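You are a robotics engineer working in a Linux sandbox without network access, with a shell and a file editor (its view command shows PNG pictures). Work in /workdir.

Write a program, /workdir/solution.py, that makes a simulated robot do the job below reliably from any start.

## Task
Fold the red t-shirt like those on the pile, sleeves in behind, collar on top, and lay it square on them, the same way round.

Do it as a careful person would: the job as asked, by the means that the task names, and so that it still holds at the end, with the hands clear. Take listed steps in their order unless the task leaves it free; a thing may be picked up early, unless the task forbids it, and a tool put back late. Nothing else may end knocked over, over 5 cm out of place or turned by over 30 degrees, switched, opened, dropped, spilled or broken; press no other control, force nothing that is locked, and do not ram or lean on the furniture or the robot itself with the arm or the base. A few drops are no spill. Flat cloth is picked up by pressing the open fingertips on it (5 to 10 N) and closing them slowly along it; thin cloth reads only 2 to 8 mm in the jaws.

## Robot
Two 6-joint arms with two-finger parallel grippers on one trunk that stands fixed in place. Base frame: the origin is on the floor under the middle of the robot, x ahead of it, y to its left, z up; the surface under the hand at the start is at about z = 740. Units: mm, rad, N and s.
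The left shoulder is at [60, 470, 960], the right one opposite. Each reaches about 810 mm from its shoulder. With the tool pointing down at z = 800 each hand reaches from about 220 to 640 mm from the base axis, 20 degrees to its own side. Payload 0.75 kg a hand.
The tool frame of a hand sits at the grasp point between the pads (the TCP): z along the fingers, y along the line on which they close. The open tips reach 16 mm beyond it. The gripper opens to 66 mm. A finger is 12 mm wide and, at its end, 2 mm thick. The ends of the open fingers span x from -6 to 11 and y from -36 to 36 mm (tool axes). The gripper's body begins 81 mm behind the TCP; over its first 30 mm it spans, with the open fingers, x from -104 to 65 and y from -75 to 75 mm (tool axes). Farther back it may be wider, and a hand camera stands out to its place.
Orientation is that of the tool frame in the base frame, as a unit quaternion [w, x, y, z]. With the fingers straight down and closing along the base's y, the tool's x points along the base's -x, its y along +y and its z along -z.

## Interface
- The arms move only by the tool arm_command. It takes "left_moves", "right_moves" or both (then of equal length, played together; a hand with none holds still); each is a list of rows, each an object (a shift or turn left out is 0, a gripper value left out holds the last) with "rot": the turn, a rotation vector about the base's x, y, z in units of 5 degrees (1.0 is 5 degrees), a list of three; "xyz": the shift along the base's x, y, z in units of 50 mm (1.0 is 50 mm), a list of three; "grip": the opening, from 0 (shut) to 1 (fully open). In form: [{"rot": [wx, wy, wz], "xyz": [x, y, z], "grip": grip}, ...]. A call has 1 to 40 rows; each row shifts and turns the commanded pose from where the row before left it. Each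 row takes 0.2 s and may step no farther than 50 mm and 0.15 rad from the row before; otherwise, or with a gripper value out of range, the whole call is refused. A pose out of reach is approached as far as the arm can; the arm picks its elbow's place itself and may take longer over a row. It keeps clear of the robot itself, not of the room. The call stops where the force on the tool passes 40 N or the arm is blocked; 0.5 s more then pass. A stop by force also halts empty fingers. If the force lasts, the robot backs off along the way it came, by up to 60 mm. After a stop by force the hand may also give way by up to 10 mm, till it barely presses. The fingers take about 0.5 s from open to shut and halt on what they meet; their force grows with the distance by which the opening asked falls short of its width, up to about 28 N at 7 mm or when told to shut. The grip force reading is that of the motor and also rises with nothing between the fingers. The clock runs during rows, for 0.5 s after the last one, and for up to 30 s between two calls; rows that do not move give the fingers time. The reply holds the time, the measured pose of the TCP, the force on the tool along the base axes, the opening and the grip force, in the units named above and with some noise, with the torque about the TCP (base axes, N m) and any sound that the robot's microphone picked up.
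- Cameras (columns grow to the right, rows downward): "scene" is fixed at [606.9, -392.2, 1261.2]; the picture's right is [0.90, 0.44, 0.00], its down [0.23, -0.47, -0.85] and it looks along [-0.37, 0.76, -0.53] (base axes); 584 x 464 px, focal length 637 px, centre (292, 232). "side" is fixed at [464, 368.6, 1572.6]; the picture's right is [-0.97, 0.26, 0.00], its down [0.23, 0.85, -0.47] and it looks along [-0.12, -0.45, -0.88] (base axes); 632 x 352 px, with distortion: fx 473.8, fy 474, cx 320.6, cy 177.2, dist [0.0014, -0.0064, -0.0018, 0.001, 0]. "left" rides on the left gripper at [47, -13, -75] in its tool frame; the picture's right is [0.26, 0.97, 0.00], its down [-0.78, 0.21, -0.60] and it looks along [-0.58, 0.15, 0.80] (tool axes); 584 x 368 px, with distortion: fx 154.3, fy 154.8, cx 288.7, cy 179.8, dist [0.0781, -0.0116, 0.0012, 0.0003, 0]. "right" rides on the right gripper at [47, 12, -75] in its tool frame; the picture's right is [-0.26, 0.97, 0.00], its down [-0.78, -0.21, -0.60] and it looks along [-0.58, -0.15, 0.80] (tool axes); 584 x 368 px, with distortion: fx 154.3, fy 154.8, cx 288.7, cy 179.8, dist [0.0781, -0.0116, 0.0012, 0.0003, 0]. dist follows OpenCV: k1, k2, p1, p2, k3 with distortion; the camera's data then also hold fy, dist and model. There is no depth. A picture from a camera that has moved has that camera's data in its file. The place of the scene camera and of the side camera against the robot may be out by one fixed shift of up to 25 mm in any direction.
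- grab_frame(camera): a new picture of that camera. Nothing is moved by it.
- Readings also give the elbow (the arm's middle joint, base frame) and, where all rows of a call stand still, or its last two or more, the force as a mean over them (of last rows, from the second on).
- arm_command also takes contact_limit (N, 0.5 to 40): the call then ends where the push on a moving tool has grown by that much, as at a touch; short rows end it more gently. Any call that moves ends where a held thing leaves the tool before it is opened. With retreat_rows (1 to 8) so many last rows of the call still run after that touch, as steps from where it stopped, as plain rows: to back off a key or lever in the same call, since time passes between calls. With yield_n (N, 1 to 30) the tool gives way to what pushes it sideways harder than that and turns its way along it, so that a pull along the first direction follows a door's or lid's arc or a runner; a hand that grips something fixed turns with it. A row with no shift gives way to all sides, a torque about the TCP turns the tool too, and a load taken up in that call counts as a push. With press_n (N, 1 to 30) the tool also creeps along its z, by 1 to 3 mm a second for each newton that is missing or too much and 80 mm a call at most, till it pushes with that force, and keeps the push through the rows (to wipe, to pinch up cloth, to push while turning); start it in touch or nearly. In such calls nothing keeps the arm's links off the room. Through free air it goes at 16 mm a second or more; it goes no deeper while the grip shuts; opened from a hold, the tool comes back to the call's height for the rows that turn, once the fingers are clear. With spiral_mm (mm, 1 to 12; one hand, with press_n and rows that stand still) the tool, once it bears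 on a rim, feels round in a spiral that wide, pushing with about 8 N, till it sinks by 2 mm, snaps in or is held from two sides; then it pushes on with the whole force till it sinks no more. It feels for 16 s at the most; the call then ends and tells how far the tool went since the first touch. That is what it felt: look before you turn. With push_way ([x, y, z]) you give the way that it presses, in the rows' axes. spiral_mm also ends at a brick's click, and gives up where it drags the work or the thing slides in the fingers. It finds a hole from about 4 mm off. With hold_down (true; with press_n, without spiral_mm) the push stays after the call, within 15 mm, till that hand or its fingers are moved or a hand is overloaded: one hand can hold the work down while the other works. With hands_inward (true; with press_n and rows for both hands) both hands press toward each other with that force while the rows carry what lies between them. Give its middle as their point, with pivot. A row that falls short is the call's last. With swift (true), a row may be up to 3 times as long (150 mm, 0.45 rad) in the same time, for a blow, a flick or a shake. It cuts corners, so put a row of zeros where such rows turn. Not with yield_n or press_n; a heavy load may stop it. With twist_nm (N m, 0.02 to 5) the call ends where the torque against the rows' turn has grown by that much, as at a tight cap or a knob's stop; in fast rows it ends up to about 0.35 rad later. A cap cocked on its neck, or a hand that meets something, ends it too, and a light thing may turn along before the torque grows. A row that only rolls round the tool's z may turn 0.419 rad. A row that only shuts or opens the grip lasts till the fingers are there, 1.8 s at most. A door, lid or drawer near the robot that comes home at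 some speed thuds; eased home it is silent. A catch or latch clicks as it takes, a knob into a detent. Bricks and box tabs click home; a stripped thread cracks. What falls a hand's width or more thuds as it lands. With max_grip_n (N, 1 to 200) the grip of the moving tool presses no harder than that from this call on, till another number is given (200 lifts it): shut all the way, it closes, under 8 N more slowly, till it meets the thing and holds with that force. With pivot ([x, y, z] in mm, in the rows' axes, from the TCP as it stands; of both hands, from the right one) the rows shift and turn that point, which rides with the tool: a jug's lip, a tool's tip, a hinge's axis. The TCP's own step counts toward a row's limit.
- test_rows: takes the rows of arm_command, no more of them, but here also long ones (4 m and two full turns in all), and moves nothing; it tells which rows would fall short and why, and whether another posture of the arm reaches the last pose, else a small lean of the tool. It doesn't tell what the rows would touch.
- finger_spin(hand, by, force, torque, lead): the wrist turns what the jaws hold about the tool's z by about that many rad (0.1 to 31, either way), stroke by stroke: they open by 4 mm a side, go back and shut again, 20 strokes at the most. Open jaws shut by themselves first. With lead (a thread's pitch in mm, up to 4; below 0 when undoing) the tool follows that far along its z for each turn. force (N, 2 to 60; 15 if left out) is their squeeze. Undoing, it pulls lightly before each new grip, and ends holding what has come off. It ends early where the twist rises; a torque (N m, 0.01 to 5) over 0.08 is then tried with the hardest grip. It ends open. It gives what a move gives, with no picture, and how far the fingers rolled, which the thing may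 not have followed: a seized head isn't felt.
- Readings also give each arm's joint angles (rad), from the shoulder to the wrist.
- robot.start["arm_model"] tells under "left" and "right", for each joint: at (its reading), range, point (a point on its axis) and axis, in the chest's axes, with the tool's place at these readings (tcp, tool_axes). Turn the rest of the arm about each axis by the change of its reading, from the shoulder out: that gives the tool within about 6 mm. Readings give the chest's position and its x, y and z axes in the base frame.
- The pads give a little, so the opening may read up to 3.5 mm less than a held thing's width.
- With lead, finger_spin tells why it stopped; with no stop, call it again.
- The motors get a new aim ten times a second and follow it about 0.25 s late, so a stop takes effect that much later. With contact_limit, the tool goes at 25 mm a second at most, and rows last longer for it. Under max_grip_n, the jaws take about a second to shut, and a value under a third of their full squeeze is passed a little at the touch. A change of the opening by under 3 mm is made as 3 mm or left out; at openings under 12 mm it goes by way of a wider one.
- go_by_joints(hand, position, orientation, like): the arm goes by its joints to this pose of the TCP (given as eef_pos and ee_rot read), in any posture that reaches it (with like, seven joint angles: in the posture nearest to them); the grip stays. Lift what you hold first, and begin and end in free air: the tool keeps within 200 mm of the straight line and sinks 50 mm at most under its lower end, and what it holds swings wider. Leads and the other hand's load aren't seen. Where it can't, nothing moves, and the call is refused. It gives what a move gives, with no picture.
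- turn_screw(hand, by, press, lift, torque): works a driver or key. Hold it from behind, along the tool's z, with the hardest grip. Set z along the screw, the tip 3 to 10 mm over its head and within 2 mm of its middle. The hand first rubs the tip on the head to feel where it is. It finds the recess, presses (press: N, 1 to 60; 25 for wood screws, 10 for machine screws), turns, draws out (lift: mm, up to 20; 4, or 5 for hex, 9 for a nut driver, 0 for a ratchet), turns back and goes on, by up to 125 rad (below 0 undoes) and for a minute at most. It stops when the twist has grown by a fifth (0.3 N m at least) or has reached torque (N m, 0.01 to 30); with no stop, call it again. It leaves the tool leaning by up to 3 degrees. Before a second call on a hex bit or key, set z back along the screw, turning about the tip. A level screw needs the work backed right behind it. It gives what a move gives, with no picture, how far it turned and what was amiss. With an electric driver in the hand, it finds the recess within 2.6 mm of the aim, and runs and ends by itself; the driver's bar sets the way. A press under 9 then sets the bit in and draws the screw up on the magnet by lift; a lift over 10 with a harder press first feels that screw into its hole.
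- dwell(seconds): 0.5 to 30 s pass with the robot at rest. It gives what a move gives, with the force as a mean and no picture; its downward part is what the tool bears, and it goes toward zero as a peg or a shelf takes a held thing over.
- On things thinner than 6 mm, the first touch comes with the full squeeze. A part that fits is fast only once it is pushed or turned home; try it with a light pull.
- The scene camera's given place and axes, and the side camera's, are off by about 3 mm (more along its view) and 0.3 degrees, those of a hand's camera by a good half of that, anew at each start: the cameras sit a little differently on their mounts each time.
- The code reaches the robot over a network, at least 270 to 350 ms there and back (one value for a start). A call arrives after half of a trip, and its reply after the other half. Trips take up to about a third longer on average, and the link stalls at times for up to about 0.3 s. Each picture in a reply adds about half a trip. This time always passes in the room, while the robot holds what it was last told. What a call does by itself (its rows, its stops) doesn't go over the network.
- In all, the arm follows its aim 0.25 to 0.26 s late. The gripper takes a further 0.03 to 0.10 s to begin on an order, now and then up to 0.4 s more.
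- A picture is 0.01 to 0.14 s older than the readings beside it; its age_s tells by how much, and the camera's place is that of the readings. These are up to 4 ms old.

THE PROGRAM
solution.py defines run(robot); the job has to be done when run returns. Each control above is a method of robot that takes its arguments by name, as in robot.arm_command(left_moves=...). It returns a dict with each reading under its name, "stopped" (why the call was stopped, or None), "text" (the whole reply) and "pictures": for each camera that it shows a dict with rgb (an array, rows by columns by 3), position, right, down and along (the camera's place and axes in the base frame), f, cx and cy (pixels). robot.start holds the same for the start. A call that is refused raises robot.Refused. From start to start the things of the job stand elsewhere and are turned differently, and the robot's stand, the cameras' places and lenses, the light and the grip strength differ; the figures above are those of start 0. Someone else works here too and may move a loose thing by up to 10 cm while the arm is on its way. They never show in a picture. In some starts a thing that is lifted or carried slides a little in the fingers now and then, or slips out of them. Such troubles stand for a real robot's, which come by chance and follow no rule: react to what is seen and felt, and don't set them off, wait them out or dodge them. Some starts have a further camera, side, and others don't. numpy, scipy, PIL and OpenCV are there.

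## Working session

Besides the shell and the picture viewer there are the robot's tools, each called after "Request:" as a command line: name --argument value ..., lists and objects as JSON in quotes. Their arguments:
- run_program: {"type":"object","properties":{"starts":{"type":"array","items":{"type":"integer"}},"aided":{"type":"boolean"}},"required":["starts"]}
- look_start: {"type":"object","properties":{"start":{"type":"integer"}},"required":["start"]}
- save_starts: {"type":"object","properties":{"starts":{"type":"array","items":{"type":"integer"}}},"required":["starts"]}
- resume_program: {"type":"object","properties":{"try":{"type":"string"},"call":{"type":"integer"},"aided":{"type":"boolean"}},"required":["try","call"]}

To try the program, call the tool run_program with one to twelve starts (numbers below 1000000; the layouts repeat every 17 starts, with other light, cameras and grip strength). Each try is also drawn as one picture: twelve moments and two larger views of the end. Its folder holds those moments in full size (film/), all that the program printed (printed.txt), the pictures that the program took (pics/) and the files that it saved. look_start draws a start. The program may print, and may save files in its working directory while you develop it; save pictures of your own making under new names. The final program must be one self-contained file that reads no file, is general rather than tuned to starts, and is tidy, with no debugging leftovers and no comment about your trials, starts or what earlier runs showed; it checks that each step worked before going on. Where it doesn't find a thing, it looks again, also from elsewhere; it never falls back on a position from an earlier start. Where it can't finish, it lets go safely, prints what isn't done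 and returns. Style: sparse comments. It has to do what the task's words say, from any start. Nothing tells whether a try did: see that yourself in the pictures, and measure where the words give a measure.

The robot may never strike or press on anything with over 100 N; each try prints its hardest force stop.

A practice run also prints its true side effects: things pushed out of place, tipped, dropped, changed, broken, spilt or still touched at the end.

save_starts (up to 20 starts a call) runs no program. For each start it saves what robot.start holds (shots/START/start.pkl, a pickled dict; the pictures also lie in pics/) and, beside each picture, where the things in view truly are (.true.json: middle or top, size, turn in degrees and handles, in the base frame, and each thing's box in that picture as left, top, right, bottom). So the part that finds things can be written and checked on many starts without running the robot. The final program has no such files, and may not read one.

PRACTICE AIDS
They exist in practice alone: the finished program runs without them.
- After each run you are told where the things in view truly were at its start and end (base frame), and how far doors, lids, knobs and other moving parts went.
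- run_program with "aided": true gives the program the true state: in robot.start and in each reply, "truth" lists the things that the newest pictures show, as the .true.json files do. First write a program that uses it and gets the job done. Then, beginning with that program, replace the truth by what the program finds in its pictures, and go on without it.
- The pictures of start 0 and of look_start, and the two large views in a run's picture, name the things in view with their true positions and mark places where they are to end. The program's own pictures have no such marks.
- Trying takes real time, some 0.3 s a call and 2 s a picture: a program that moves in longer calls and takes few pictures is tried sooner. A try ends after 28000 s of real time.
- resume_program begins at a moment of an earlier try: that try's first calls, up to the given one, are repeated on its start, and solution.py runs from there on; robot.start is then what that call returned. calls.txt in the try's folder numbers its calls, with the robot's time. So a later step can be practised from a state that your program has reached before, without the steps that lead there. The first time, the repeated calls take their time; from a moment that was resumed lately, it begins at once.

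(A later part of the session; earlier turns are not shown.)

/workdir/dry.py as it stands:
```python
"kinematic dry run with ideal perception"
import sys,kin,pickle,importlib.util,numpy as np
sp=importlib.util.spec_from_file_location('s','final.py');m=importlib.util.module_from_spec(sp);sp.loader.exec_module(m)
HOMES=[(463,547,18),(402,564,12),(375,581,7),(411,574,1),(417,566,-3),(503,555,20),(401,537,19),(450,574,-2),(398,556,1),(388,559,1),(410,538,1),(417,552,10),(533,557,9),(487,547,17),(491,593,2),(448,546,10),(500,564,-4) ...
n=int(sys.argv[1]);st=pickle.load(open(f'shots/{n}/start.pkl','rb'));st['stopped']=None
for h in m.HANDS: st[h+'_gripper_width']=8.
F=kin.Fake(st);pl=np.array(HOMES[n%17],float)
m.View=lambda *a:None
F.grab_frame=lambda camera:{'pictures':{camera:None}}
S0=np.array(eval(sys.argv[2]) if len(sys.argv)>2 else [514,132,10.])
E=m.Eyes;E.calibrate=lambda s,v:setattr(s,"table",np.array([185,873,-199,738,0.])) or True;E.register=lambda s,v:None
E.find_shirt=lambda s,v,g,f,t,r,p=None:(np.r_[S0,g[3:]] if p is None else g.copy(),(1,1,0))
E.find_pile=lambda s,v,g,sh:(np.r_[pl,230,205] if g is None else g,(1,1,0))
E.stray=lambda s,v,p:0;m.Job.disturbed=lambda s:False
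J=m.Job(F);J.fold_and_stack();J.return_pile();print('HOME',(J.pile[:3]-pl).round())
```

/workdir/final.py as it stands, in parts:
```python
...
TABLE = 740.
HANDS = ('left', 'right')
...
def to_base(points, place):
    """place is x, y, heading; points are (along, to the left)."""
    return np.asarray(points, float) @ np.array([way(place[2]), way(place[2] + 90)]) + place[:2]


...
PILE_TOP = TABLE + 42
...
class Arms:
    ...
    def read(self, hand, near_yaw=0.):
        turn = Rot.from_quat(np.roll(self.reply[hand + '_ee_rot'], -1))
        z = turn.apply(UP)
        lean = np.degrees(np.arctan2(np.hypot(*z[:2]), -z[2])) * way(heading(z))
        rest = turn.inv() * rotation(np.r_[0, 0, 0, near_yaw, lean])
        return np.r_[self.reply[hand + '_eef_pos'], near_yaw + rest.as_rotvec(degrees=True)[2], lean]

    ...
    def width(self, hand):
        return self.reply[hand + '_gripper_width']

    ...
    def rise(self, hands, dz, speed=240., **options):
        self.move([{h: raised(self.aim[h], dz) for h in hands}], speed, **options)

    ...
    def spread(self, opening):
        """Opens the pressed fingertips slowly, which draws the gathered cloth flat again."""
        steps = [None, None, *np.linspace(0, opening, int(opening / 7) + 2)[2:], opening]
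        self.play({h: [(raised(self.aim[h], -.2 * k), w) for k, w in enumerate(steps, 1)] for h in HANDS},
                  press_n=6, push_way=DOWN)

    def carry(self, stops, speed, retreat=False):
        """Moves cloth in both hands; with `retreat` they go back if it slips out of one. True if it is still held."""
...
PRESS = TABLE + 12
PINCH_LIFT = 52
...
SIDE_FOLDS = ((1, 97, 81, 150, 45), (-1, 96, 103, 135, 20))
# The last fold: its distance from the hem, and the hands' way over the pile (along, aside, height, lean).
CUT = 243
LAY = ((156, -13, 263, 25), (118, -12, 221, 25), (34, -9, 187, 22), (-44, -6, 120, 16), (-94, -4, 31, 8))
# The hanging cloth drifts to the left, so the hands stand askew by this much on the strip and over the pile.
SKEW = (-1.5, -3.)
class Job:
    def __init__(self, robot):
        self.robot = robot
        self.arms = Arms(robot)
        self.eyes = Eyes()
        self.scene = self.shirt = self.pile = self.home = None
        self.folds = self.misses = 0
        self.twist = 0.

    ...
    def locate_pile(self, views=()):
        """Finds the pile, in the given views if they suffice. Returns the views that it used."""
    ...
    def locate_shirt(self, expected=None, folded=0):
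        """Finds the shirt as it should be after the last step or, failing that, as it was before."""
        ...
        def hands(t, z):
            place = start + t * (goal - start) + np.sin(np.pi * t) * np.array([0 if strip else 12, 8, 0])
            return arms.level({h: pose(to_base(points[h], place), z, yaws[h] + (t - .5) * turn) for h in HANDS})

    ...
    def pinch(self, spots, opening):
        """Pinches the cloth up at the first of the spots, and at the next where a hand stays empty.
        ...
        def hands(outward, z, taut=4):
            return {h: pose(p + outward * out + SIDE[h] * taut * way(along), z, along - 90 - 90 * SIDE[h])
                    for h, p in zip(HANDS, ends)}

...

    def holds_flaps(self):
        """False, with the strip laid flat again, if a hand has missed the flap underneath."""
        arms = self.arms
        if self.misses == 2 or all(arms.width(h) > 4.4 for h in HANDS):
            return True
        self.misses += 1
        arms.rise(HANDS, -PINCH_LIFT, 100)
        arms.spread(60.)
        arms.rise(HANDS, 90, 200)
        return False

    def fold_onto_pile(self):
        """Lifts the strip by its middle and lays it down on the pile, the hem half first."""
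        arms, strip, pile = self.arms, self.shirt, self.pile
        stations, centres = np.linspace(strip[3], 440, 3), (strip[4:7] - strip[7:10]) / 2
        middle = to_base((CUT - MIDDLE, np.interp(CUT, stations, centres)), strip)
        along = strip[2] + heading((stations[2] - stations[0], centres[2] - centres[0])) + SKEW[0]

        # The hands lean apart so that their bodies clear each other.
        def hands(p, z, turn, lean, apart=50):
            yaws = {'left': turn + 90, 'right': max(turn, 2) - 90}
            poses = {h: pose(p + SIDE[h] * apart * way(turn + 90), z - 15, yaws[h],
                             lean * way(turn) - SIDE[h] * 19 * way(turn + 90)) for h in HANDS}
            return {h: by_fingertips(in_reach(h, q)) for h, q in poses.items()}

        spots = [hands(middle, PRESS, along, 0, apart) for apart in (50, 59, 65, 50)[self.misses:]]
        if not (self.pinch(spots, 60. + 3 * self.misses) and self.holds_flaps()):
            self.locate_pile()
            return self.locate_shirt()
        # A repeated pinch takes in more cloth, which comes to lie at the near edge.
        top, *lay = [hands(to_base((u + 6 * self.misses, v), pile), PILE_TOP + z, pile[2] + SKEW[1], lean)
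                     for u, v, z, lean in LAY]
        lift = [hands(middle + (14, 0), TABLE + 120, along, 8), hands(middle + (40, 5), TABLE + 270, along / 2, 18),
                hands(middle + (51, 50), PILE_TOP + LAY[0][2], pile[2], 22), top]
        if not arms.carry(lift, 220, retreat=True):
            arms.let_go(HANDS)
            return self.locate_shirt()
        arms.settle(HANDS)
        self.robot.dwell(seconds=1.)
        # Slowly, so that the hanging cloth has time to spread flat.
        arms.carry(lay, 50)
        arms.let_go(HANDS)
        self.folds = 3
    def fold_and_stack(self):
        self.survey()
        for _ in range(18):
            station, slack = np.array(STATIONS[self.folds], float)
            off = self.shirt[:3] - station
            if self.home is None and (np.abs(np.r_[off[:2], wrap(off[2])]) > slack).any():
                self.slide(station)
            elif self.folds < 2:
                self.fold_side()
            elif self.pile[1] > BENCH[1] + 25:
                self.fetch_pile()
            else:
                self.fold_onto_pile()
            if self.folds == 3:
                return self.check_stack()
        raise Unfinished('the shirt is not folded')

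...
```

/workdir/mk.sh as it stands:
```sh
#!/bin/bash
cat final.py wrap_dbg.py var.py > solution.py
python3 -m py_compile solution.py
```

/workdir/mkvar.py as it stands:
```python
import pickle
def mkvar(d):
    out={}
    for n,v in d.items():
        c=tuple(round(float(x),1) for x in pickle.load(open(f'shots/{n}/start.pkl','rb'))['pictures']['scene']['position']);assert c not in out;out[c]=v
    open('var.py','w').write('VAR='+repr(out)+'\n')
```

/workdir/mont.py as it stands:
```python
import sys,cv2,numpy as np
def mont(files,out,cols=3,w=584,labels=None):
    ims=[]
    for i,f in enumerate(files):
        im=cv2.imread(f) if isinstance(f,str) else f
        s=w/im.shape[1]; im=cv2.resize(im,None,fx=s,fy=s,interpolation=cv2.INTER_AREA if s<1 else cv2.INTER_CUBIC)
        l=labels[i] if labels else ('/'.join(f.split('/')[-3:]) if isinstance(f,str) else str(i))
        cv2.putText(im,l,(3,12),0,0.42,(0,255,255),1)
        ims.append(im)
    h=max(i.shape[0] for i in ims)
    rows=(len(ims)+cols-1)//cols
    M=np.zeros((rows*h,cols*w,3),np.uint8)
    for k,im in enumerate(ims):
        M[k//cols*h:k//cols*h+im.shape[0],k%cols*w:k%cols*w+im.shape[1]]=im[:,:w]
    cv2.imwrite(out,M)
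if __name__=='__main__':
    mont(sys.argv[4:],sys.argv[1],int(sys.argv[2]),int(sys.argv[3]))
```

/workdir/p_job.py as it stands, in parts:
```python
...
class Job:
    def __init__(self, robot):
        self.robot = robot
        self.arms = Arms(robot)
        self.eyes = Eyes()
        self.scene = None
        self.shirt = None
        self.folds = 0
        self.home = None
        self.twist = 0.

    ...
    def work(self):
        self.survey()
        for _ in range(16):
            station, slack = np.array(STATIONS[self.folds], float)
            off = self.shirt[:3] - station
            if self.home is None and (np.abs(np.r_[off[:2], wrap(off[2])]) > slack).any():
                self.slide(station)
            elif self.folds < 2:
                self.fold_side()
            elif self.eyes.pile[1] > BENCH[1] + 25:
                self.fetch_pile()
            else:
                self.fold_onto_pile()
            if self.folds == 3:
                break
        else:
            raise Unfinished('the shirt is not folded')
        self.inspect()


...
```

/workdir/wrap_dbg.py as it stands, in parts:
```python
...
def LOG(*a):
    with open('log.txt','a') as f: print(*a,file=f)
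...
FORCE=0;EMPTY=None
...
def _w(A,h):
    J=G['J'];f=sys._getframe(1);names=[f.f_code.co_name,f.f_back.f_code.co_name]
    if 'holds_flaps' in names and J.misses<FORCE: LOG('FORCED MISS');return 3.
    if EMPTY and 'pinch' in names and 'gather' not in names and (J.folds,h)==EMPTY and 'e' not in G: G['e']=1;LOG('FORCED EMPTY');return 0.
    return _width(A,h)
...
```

View /workdir/v/b.png

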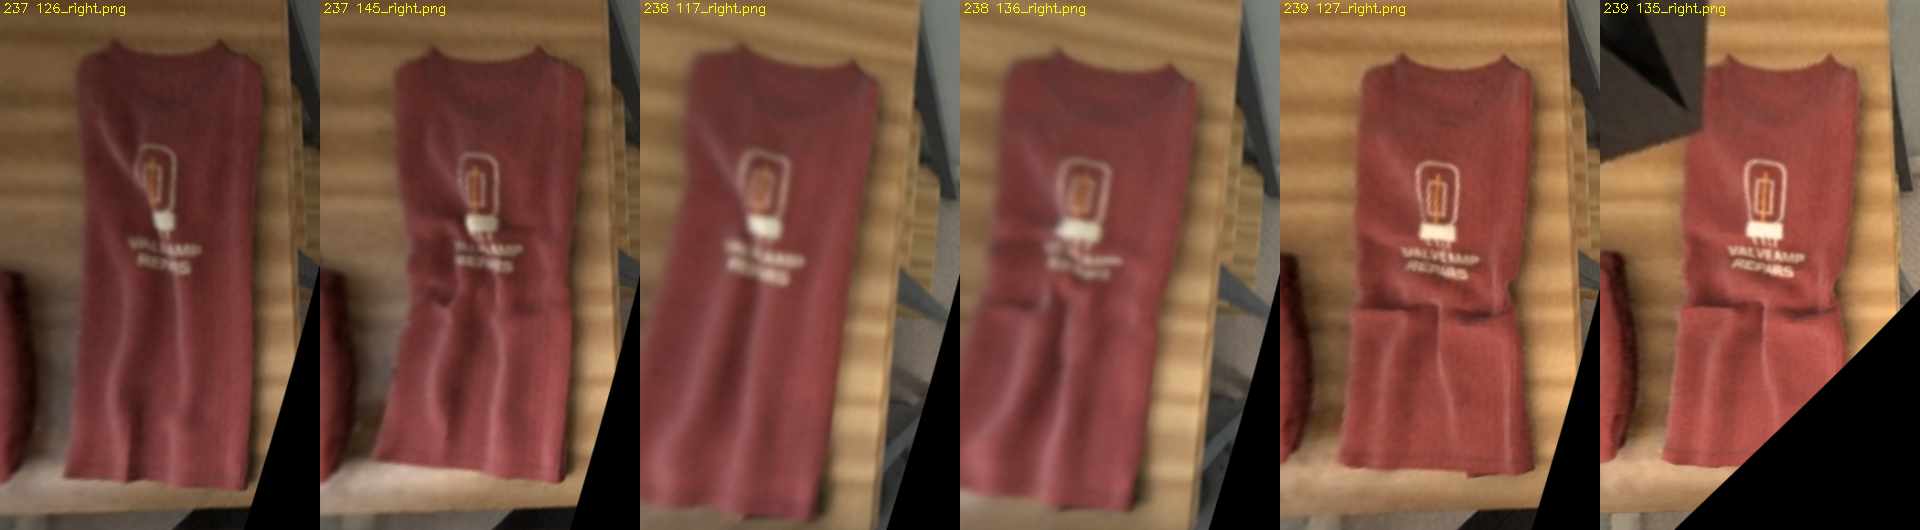

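```bash
cd /workdir && python3 - <<'E'
s=open('final_044.py').read()
def rep(a,b):
    global s
    assert s.count(a)==1,a
    s=s.replace(a,b)
a=s.index('    def holds_flaps');b=s.index('    def fold_onto_pile')
s=s[:a]+s[b:]
rep('        self.folds = self.misses = 0\n','        self.folds = 0\n')
rep('for _ in range(18):','for _ in range(16):')
rep("def hands(p, z, turn, lean, apart=50):","def hands(apart, p, z, turn, lean):")
a=s.index('        spots = [hands(middle, PRESS, along, 0, apart)');b=s.index('        if not arms.carry(lift, 220')
s=s[:a]+'''        for misses, apart in enumerate(APART):
            if not self.pinch([hands(apart + d, middle, PRESS, along, 0) for d in (0, 4, -4, 0)], 60. + 3 * misses):
                self.locate_pile()
                return self.locate_shirt()
            # The pinch has to take the flaps underneath too; if not, the strip is laid flat for another one.
            if apart == APART[-1] or all(arms.width(h) > 4.4 for h in HANDS):
                break
            arms.rise(HANDS, -PINCH_LIFT, 100)
            arms.spread(60.)
            arms.rise(HANDS, 90, 200)
        # A repeated pinch takes in more cloth, which comes to lie at the near edge.
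        top, *lay = [hands(apart, to_base((u + 6 * misses, v), pile), PILE_TOP + z, pile[2] + SKEW[1], lean)
                     for u, v, z, lean in LAY]
        lift = [hands(apart, middle + (14, 0), TABLE + 120, along, 8),
                hands(apart, middle + (40, 5), TABLE + 270, along / 2, 18),
                hands(apart, middle + (51, 50), PILE_TOP + LAY[0][2], pile[2], 22), top]
'''+s[b:]
rep('''# The last fold: its distance from the hem, and the hands' way over the pile (along, aside, height, lean).
CUT = 243
''','''# The last fold: its distance from the hem, the hands' distance from the centre line in each attempt, and their way
# over the pile (along, aside, height, lean).
CUT = 243
APART = (57, 62, 67)
''')
open('final.py','w').write(s)
s=open('wrap_dbg.py').read()
s=s.replace("""if 'holds_flaps' in names and J.misses<FORCE: LOG('FORCED MISS');return 3.""","""if 'fold_onto_pile' in names and names[0]=='<genexpr>' and G.get('n',0)<FORCE: G['n']=G.get('n',0)+1;LOG('FORCED MISS');return 3.""")
open('wrap_dbg.py','w').write(s)
from mkvar import mkvar
mkvar({n:{'FORCE':1} for n in (189,193,202,192)})
E
sed -n '/def fold_onto_pile/,/self.folds = 3/p' final.py; ./mk.sh; for l in 0 5 12; do python3 dry.py $l | grep '!!!!\|short\|HOME'; done
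```

```text
    def fold_onto_pile(self):
        """Lifts the strip by its middle and lays it down on the pile, the hem half first."""
        arms, strip, pile = self.arms, self.shirt, self.pile
        stations, centres = np.linspace(strip[3], 440, 3), (strip[4:7] - strip[7:10]) / 2
        middle = to_base((CUT - MIDDLE, np.interp(CUT, stations, centres)), strip)
        along = strip[2] + heading((stations[2] - stations[0], centres[2] - centres[0])) + SKEW[0]

        # The hands lean apart so that their bodies clear each other.
        def hands(apart, p, z, turn, lean):
            yaws = {'left': turn + 90, 'right': max(turn, 2) - 90}
            poses = {h: pose(p + SIDE[h] * apart * way(turn + 90), z - 15, yaws[h],
                             lean * way(turn) - SIDE[h] * 19 * way(turn + 90)) for h in HANDS}
            return {h: by_fingertips(in_reach(h, q)) for h, q in poses.items()}

        for misses, apart in enumerate(APART):
            if not self.pinch([hands(apart + d, middle, PRESS, along, 0) for d in (0, 4, -4, 0)], 60. + 3 * misses):
                self.locate_pile()
                return self.locate_shirt()
            # The pinch has to take the flaps underneath too; if not, the strip is laid flat for another one.
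            if apart == APART[-1] or all(arms.width(h) > 4.4 for h in HANDS):
                break
            arms.rise(HANDS, -PINCH_LIFT, 100)
            arms.spread(60.)
            arms.rise(HANDS, 90, 200)
        # A repeated pinch takes in more cloth, which comes to lie at the near edge.
        top, *lay = [hands(apart, to_base((u + 6 * misses, v), pile), PILE_TOP + z, pile[2] + SKEW[1], lean)
                     for u, v, z, lean in LAY]
        lift = [hands(apart, middle + (14, 0), TABLE + 120, along, 8),
                hands(apart, middle + (40, 5), TABLE + 270, along / 2, 18),
                hands(apart, middle + (51, 50), PILE_TOP + LAY[0][2], pile[2], 22), top]
        if not arms.carry(lift, 220, retreat=True):
            arms.let_go(HANDS)
            return self.locate_shirt()
        arms.settle(HANDS)
        self.robot.dwell(seconds=1.)
        # Slowly, so that the hanging cloth has time to spread flat.
        arms.carry(lay, 50)
        arms.let_go(HANDS)
        self.folds = 3
HOME [-10.  -3.  -8.]
HOME [-0.  2. -8.]
HOME [-0.  1. -6.]
```

Request:
run_program --starts '[237,238,239,203,137,215,221,205,189,193,202,192]' --aided true

```text
start 237: the program ran to its end; ended at 373 s after 184 calls; force stops 0; side effects: none; picture: runs/046_start237/film.png
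truly, at the start (base frame, mm): red t-shirt middle [514.0, 132.0, 742.0], its own corners (two of the hem, then the upper outer ends) [[226.0, 266.0, 742.0], [290.0, -93.0, 743.0], [687.0, -117.0, 743.0], [591.0, 424.0, 743.0]], the middle of its top edge [735.0, 170.0, 742.0], 100% lying open; folded red t-shirt middle [500.0, 564.0, 771.0], turned -94.0 degrees; folded red t-shirt middle [509.0, 563.0, 750.0], turned -96.0 degrees
truly, at the end (base frame, mm): red t-shirt middle [505.0, 556.0, 795.0], its own corners (two of the hem, then the upper outer ends) [[613.0, 623.0, 788.0], [591.0, 517.0, 787.0], [581.0, 566.0, 788.0], [564.0, 571.0, 787.0]], the middle of its top edge [631.0, 544.0, 771.0], 29% lying open; folded red t-shirt middle [503.0, 562.0, 771.0], turned -91.0 degrees; folded red t-shirt middle [501.0, 555.0, 750.0], turned -92.0 degrees

start 238: the program ran to its end; ended at 362 s after 176 calls; force stops 0; side effects: none; picture: runs/046_start238/film.png
truly, at the start (base frame, mm): red t-shirt middle [514.0, 132.0, 742.0], its own corners (two of the hem, then the upper outer ends) [[226.0, 266.0, 742.0], [290.0, -93.0, 743.0], [687.0, -116.0, 743.0], [591.0, 424.0, 743.0]], the middle of its top edge [734.0, 171.0, 742.0], 100% lying open; folded red t-shirt middle [463.0, 547.0, 771.0], turned -72.0 degrees
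truly, at the end (base frame, mm): red t-shirt middle [472.0, 546.0, 796.0], its own corners (two of the hem, then the upper outer ends) [[556.0, 613.0, 790.0], [574.0, 520.0, 790.0], [558.0, 573.0, 798.0], [513.0, 563.0, 786.0]], the middle of its top edge [595.0, 584.0, 773.0], 29% lying open; folded red t-shirt middle [477.0, 543.0, 771.0], turned -74.0 degrees

start 239: the program ran to its end; ended at 290 s after 144 calls; force stops 0; side effects: none; picture: runs/046_start239/film.png
truly, at the start (base frame, mm): red t-shirt middle [514.0, 132.0, 742.0], its own corners (two of the hem, then the upper outer ends) [[226.0, 266.0, 742.0], [290.0, -93.0, 743.0], [687.0, -117.0, 743.0], [591.0, 424.0, 743.0]], the middle of its top edge [735.0, 170.0, 742.0], 100% lying open; folded red t-shirt middle [402.0, 564.0, 771.0], turned -78.0 degrees; folded red t-shirt middle [413.0, 577.0, 750.0], turned -81.0 degrees
truly, at the end (base frame, mm): red t-shirt middle [425.0, 563.0, 795.0], its own corners (two of the hem, then the upper outer ends) [[519.0, 599.0, 792.0], [520.0, 540.0, 787.0], [515.0, 575.0, 796.0], [460.0, 569.0, 789.0]], the middle of its top edge [549.0, 583.0, 775.0], 28% lying open; folded red t-shirt middle [420.0, 566.0, 771.0], turned -81.0 degrees

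start 203: the program ran to its end; ended at 376 s after 176 calls; force stops 0; side effects: none; picture: runs/046_start203/film.png
truly, at the start (base frame, mm): red t-shirt middle [514.0, 132.0, 742.0], its own corners (two of the hem, then the upper outer ends) [[226.0, 266.0, 742.0], [290.0, -93.0, 743.0], [687.0, -116.0, 743.0], [591.0, 424.0, 743.0]], the middle of its top edge [734.0, 171.0, 742.0], 100% lying open; folded red t-shirt middle [500.0, 564.0, 771.0], turned -94.0 degrees; folded red t-shirt middle [509.0, 563.0, 750.0], turned -96.0 degrees
truly, at the end (base frame, mm): red t-shirt middle [488.0, 569.0, 796.0], its own corners (two of the hem, then the upper outer ends) [[591.0, 639.0, 797.0], [584.0, 506.0, 793.0], [567.0, 577.0, 793.0], [539.0, 575.0, 786.0]], the middle of its top edge [612.0, 549.0, 778.0], 29% lying open; folded red t-shirt middle [490.0, 561.0, 771.0], turned -97.0 degrees; folded red t-shirt middle [490.0, 555.0, 750.0], turned -97.0 degrees

start 137: the program ran to its end; ended at 288 s after 144 calls; force stops 0; side effects: none; picture: runs/046_start137/film.png
truly, at the start (base frame, mm): red t-shirt middle [514.0, 132.0, 742.0], its own corners (two of the hem, then the upper outer ends) [[226.0, 266.0, 742.0], [290.0, -93.0, 743.0], [687.0, -117.0, 743.0], [591.0, 424.0, 743.0]], the middle of its top edge [735.0, 170.0, 742.0], 100% lying open; folded red t-shirt middle [402.0, 564.0, 771.0], turned -78.0 degrees; folded red t-shirt middle [413.0, 577.0, 750.0], turned -81.0 degrees
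truly, at the end (base frame, mm): red t-shirt middle [422.0, 571.0, 794.0], its own corners (two of the hem, then the upper outer ends) [[512.0, 647.0, 788.0], [516.0, 541.0, 791.0], [503.0, 603.0, 793.0], [473.0, 576.0, 786.0]], the middle of its top edge [544.0, 598.0, 771.0], 29% lying open; folded red t-shirt middle [419.0, 567.0, 771.0], turned -81.0 degrees; folded red t-shirt middle [430.0, 574.0, 750.0], turned -82.0 degrees

start 215: the program ran to its end; ended at 321 s after 161 calls; force stops 0; side effects: none; picture: runs/046_start215/film.png
truly, at the start (base frame, mm): red t-shirt middle [514.0, 132.0, 742.0], its own corners (two of the hem, then the upper outer ends) [[226.0, 266.0, 742.0], [290.0, -93.0, 743.0], [687.0, -116.0, 743.0], [591.0, 424.0, 743.0]], the middle of its top edge [734.0, 171.0, 742.0], 100% lying open; folded red t-shirt middle [417.0, 553.0, 771.0], turned -80.0 degrees; folded red t-shirt middle [428.0, 565.0, 750.0], turned -83.0 degrees
truly, at the end (base frame, mm): red t-shirt middle [432.0, 554.0, 795.0], its own corners (two of the hem, then the upper outer ends) [[523.0, 638.0, 786.0], [543.0, 544.0, 794.0], [493.0, 591.0, 789.0], [474.0, 557.0, 786.0]], the middle of its top edge [552.0, 588.0, 778.0], 28% lying open; folded red t-shirt middle [432.0, 556.0, 771.0], turned -74.0 degrees; folded red t-shirt middle [444.0, 561.0, 750.0], turned -76.0 degrees

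start 221: the program ran to its end; ended at 341 s after 176 calls; force stops 0; side effects: none; picture: runs/046_start221/film.png
truly, at the start (base frame, mm): red t-shirt middle [514.0, 132.0, 742.0], its own corners (two of the hem, then the upper outer ends) [[226.0, 266.0, 742.0], [290.0, -93.0, 743.0], [687.0, -116.0, 743.0], [591.0, 424.0, 743.0]], the middle of its top edge [734.0, 171.0, 742.0], 100% lying open; folded red t-shirt middle [463.0, 547.0, 771.0], turned -72.0 degrees; folded red t-shirt middle [472.0, 561.0, 750.0], turned -74.0 degrees
truly, at the end (base frame, mm): red t-shirt middle [475.0, 538.0, 796.0], its own corners (two of the hem, then the upper outer ends) [[570.0, 604.0, 786.0], [569.0, 502.0, 788.0], [559.0, 574.0, 789.0], [515.0, 529.0, 789.0]], the middle of its top edge [600.0, 574.0, 774.0], 28% lying open; folded red t-shirt middle [479.0, 541.0, 771.0], turned -79.0 degrees; folded red t-shirt middle [489.0, 548.0, 750.0], turned -79.0 degrees

start 205: the program ran to its end; ended at 313 s after 147 calls; force stops 0; side effects: none; picture: runs/046_start205/film.png
truly, at the start (base frame, mm): red t-shirt middle [514.0, 132.0, 742.0], its own corners (two of the hem, then the upper outer ends) [[226.0, 266.0, 742.0], [290.0, -93.0, 743.0], [687.0, -117.0, 743.0], [591.0, 424.0, 743.0]], the middle of its top edge [735.0, 170.0, 742.0], 100% lying open; folded red t-shirt middle [402.0, 564.0, 771.0], turned -78.0 degrees; folded red t-shirt middle [413.0, 577.0, 750.0], turned -81.0 degrees
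truly, at the end (base frame, mm): red t-shirt middle [418.0, 572.0, 796.0], its own corners (two of the hem, then the upper outer ends) [[512.0, 616.0, 786.0], [513.0, 557.0, 795.0], [492.0, 625.0, 794.0], [458.0, 570.0, 787.0]], the middle of its top edge [542.0, 595.0, 773.0], 28% lying open; folded red t-shirt middle [419.0, 570.0, 771.0], turned -79.0 degrees

start 189: the program ran to its end; ended at 322 s after 152 calls; force stops 0; side effects: none; picture: runs/046_start189/film.png
truly, at the start (base frame, mm): red t-shirt middle [514.0, 132.0, 742.0], its own corners (two of the hem, then the upper outer ends) [[226.0, 266.0, 742.0], [290.0, -93.0, 743.0], [687.0, -116.0, 743.0], [591.0, 424.0, 743.0]], the middle of its top edge [734.0, 171.0, 742.0], 100% lying open; folded red t-shirt middle [375.0, 581.0, 771.0], turned -83.0 degrees; folded red t-shirt middle [387.0, 591.0, 750.0], turned -86.0 degrees
truly, at the end (base frame, mm): red t-shirt middle [373.0, 586.0, 796.0], its own corners (two of the hem, then the upper outer ends) [[482.0, 625.0, 786.0], [478.0, 557.0, 792.0], [430.0, 624.0, 796.0], [426.0, 582.0, 793.0]], the middle of its top edge [498.0, 586.0, 777.0], 29% lying open; folded red t-shirt middle [376.0, 582.0, 771.0], turned -88.0 degrees; folded red t-shirt middle [390.0, 586.0, 750.0], turned -88.0 degrees

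start 193: the program ran to its end; ended at 333 s after 152 calls; force stops 0; side effects: none; picture: runs/046_start193/film.png
truly, at the start (base frame, mm): red t-shirt middle [514.0, 132.0, 742.0], its own corners (two of the hem, then the upper outer ends) [[226.0, 266.0, 742.0], [290.0, -93.0, 743.0], [687.0, -117.0, 743.0], [591.0, 424.0, 743.0]], the middle of its top edge [735.0, 170.0, 742.0], 100% lying open; folded red t-shirt middle [401.0, 537.0, 771.0], turned -71.0 degrees; folded red t-shirt middle [410.0, 549.0, 750.0], turned -74.0 degrees
truly, at the end (base frame, mm): red t-shirt middle [417.0, 542.0, 794.0], its own corners (two of the hem, then the upper outer ends) [[514.0, 632.0, 786.0], [520.0, 525.0, 793.0], [483.0, 570.0, 792.0], [465.0, 560.0, 788.0]], the middle of its top edge [536.0, 574.0, 780.0], 29% lying open; folded red t-shirt middle [416.0, 545.0, 771.0], turned -78.0 degrees; folded red t-shirt middle [428.0, 549.0, 750.0], turned -79.0 degrees

start 202: the program ran to its end; ended at 362 s after 168 calls; force stops 0; side effects: none; picture: runs/046_start202/film.png
truly, at the start (base frame, mm): red t-shirt middle [514.0, 132.0, 742.0], its own corners (two of the hem, then the upper outer ends) [[226.0, 266.0, 742.0], [290.0, -93.0, 743.0], [687.0, -116.0, 743.0], [591.0, 424.0, 743.0]], the middle of its top edge [734.0, 171.0, 742.0], 100% lying open; folded red t-shirt middle [448.0, 546.0, 771.0], turned -80.0 degrees
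truly, at the end (base frame, mm): red t-shirt middle [467.0, 548.0, 795.0], its own corners (two of the hem, then the upper outer ends) [[587.0, 591.0, 786.0], [578.0, 527.0, 791.0], [531.0, 554.0, 803.0], [526.0, 564.0, 793.0]], the middle of its top edge [584.0, 563.0, 786.0], 27% lying open; folded red t-shirt middle [464.0, 554.0, 771.0], turned -82.0 degrees

start 192: the program ran to its end; ended at 403 s after 192 calls; force stops 0; side effects: none; picture: runs/046_start192/film.png
truly, at the start (base frame, mm): red t-shirt middle [514.0, 132.0, 742.0], its own corners (two of the hem, then the upper outer ends) [[226.0, 266.0, 742.0], [290.0, -93.0, 743.0], [687.0, -117.0, 743.0], [591.0, 424.0, 743.0]], the middle of its top edge [735.0, 170.0, 742.0], 100% lying open; folded red t-shirt middle [503.0, 555.0, 771.0], turned -70.0 degrees; folded red t-shirt middle [511.0, 567.0, 750.0], turned -72.0 degrees
truly, at the end (base frame, mm): red t-shirt middle [501.0, 566.0, 795.0], its own corners (two of the hem, then the upper outer ends) [[597.0, 641.0, 786.0], [597.0, 576.0, 796.0], [557.0, 596.0, 796.0], [560.0, 580.0, 787.0]], the middle of its top edge [621.0, 591.0, 775.0], 29% lying open; folded red t-shirt middle [500.0, 563.0, 771.0], turned -74.0 degrees; folded red t-shirt middle [507.0, 561.0, 750.0], turned -77.0 degrees
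```

```bash
cd /workdir && cp final.py solution.py && cat > truth_046.txt <<'E'
237 503 562 -91 505 556
238 477 543 -74 472 546
239 420 566 -81 425 563
203 490 561 -97 488 569
137 419 567 -81 422 571
215 432 556 -74 432 554
221 479 541 -79 475 538
205 419 570 -79 418 572
189 376 582 -88 373 586
193 416 545 -78 417 542
202 464 554 -82 467 548
192 500 563 -74 501 566
E
python3 meas.py 046 | cut -c1-100; python3 - <<'E'
import glob,re,numpy as np
for d in sorted(glob.glob('runs/046_*')):
    L=open(d+'/log.txt').read().split('\n')
    e=[j for j,m in enumerate(L) if m.startswith('  fold_onto_pile')][0]
    k=max(i for i,l in enumerate(L) if l.startswith('  shove') and i<e)
    out=[]
    for l in L[k:]:
        if 'trace_end' in l: break
        if l.startswith(('SHIRT','FORCED','DISTURBED','NOT')): out.append(l.split()[0])
        m=re.findall(r'e\[(.*?)\] Fz \S+ w (\S+) (\S+)',l)
        if l.startswith('  pinch') and len(m)==2 and float(m[0][0].split()[2])<-25 and float(m[0][1])<16: out.append(f'w {m[0][1]} {m[1][1]} |')
    print(d[5:],*out)
E
cat runs/046_*/printed.txt
```

```text
237 true middle off [ 2. -6.] | width [193, 203, 211, 206, 216] length [232, 227, 228] | sides [(89,
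238 true middle off [-4.  4.] | width [186, 194, 204, 215, 214] length [243, 236, 236] | sides [(95,
239 true middle off [ 4. -4.] | width [190, 198, 205, 213, 209] length [234, 233, 231] | sides [(92,
203 true middle off [-3.  8.] | width [194, 205, 212, 233, 206] length [235, 236, 237] | sides [(103
137 true middle off [4. 3.] | width [200, 198, 213, 222, 228] length [235, 234, 227] | sides [(99, -
215 true middle off [-1. -2.] | width [193, 199, 207, 215, 210] length [232, 195, 236] | sides [(95,
221 true middle off [-4. -2.] | width [185, 195, 201, 208, 212] length [238, 235, 234] | sides [(86,
205 true middle off [-1.  2.] | width [200, 197, 201, 209, 214] length [238, 237, 229] | sides [(105
189 true middle off [-3.  4.] | width [195, 197, 201, 216, 222] length [234, 230, 230] | sides [(95,
193 true middle off [ 0. -3.] | width [191, 199, 211, 224, 218] length [233, 210, 236] | sides [(92,
202 true middle off [ 2. -6.] | width [188, 197, 205, 213, 214] length [238, 206, 226] | sides [(88,
192 true middle off [2. 3.] | width [194, 197, 212, 225, 218] length [234, 193, 235] | sides [(90, -
046_start137 SHIRT w 7.4 7.0 |
046_start189 SHIRT w 7.0 7.0 | FORCED w 7.0 7.8 |
046_start192 SHIRT w 6.6 4.5 | FORCED w 6.2 6.1 |
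046_start193 SHIRT w 6.8 6.3 | FORCED w 7.0 6.5 |
046_start202 SHIRT w 7.2 6.8 | FORCED w 7.0 7.0 |
046_start203 SHIRT w 7.6 3.4 | w 8.2 7.2 |
046_start205 SHIRT w 6.2 7.1 |
046_start215 SHIRT w 6.5 4.3 | w 6.8 6.5 |
046_start221 SHIRT w 6.7 6.5 |
046_start237 SHIRT w 6.5 7.1 |
046_start238 SHIRT w 6.8 7.1 |
046_start239 SHIRT w 7.0 7.0 |
```

View /workdir/v/a.png

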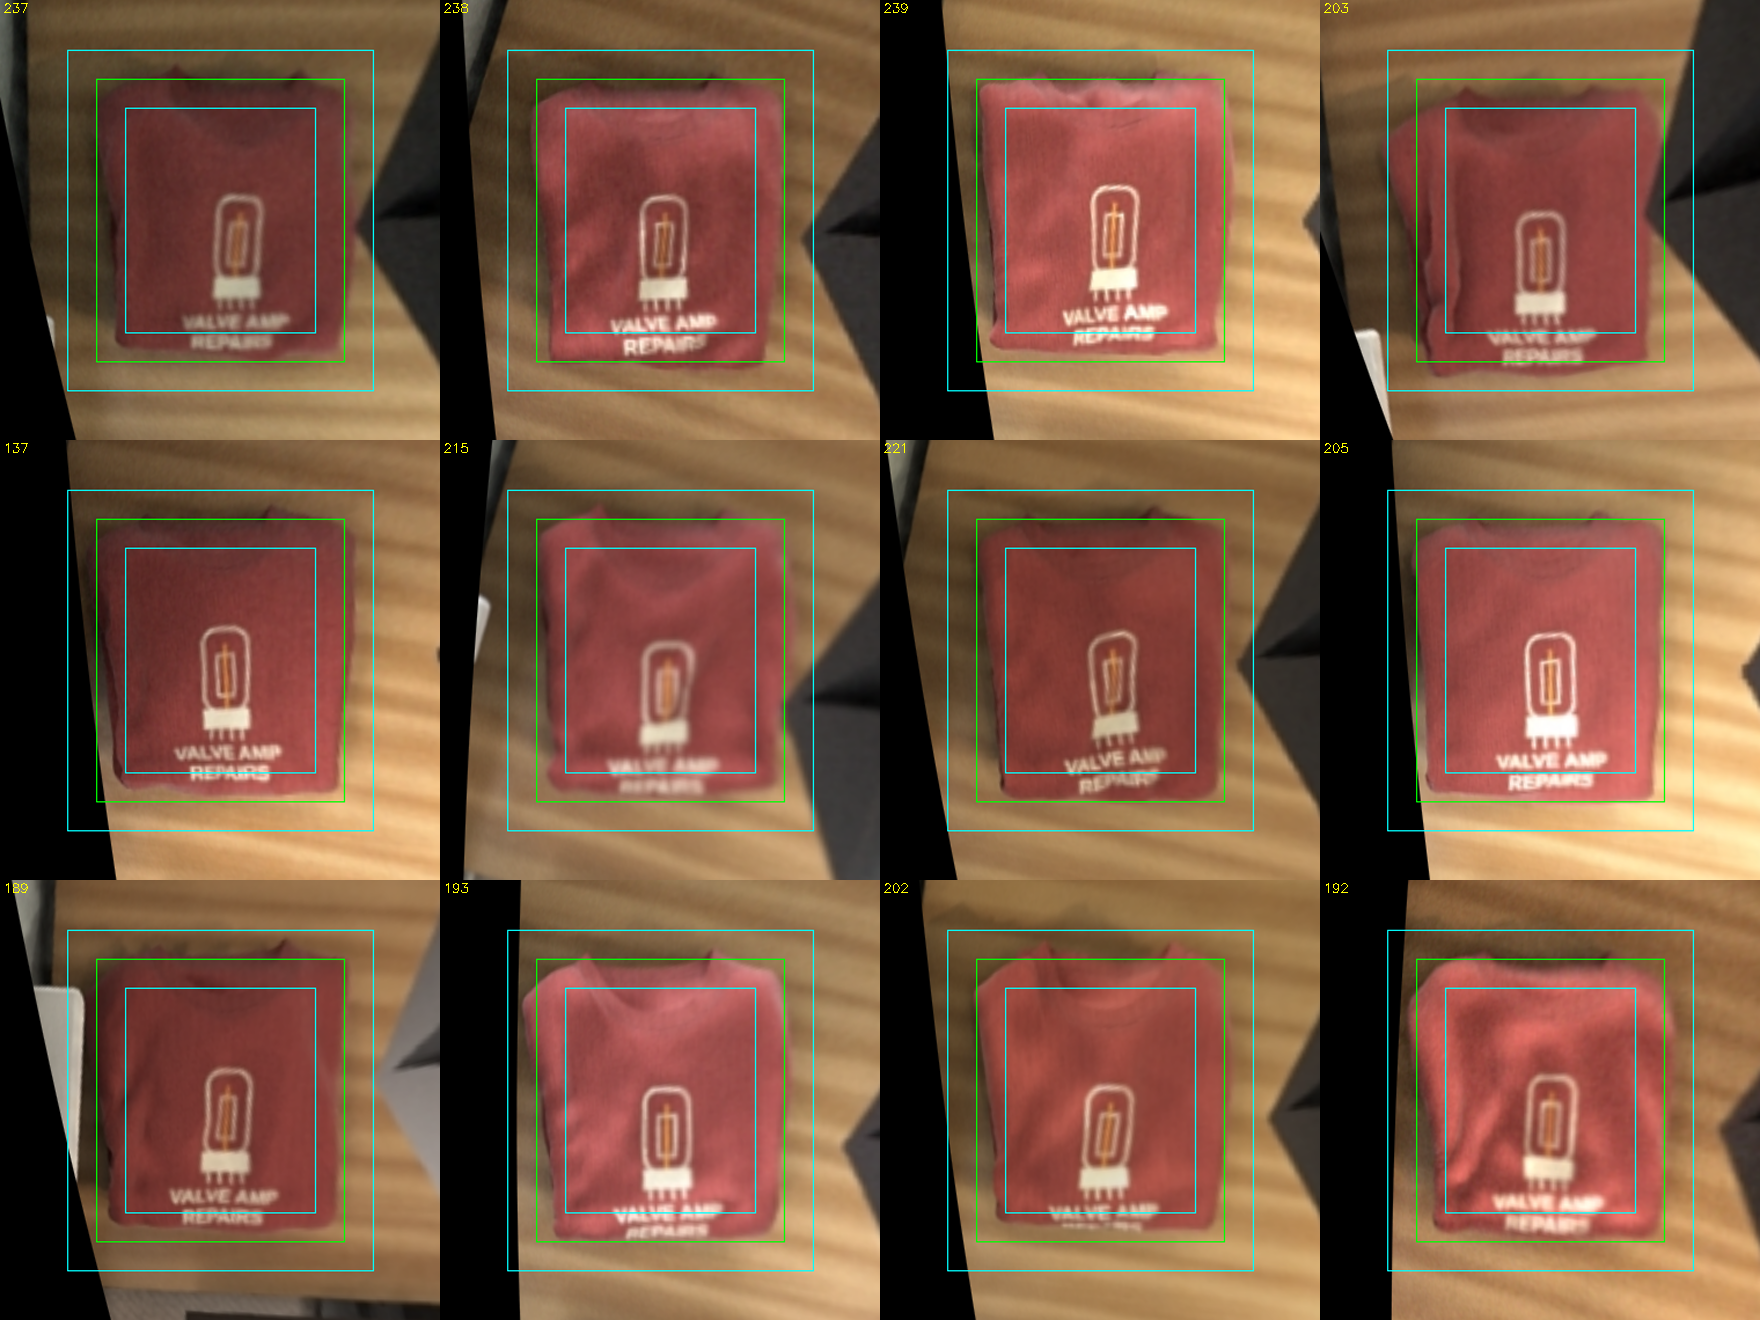

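```bash
cd /workdir && cp final.py solution.py && cp final.py final_047.py && python3 -m py_compile solution.py; awk 'length>120' solution.py | wc -l; grep -n 'open(\|LOG\|truth\|self.misses\|holds_flaps' solution.py
```

```text
0
```

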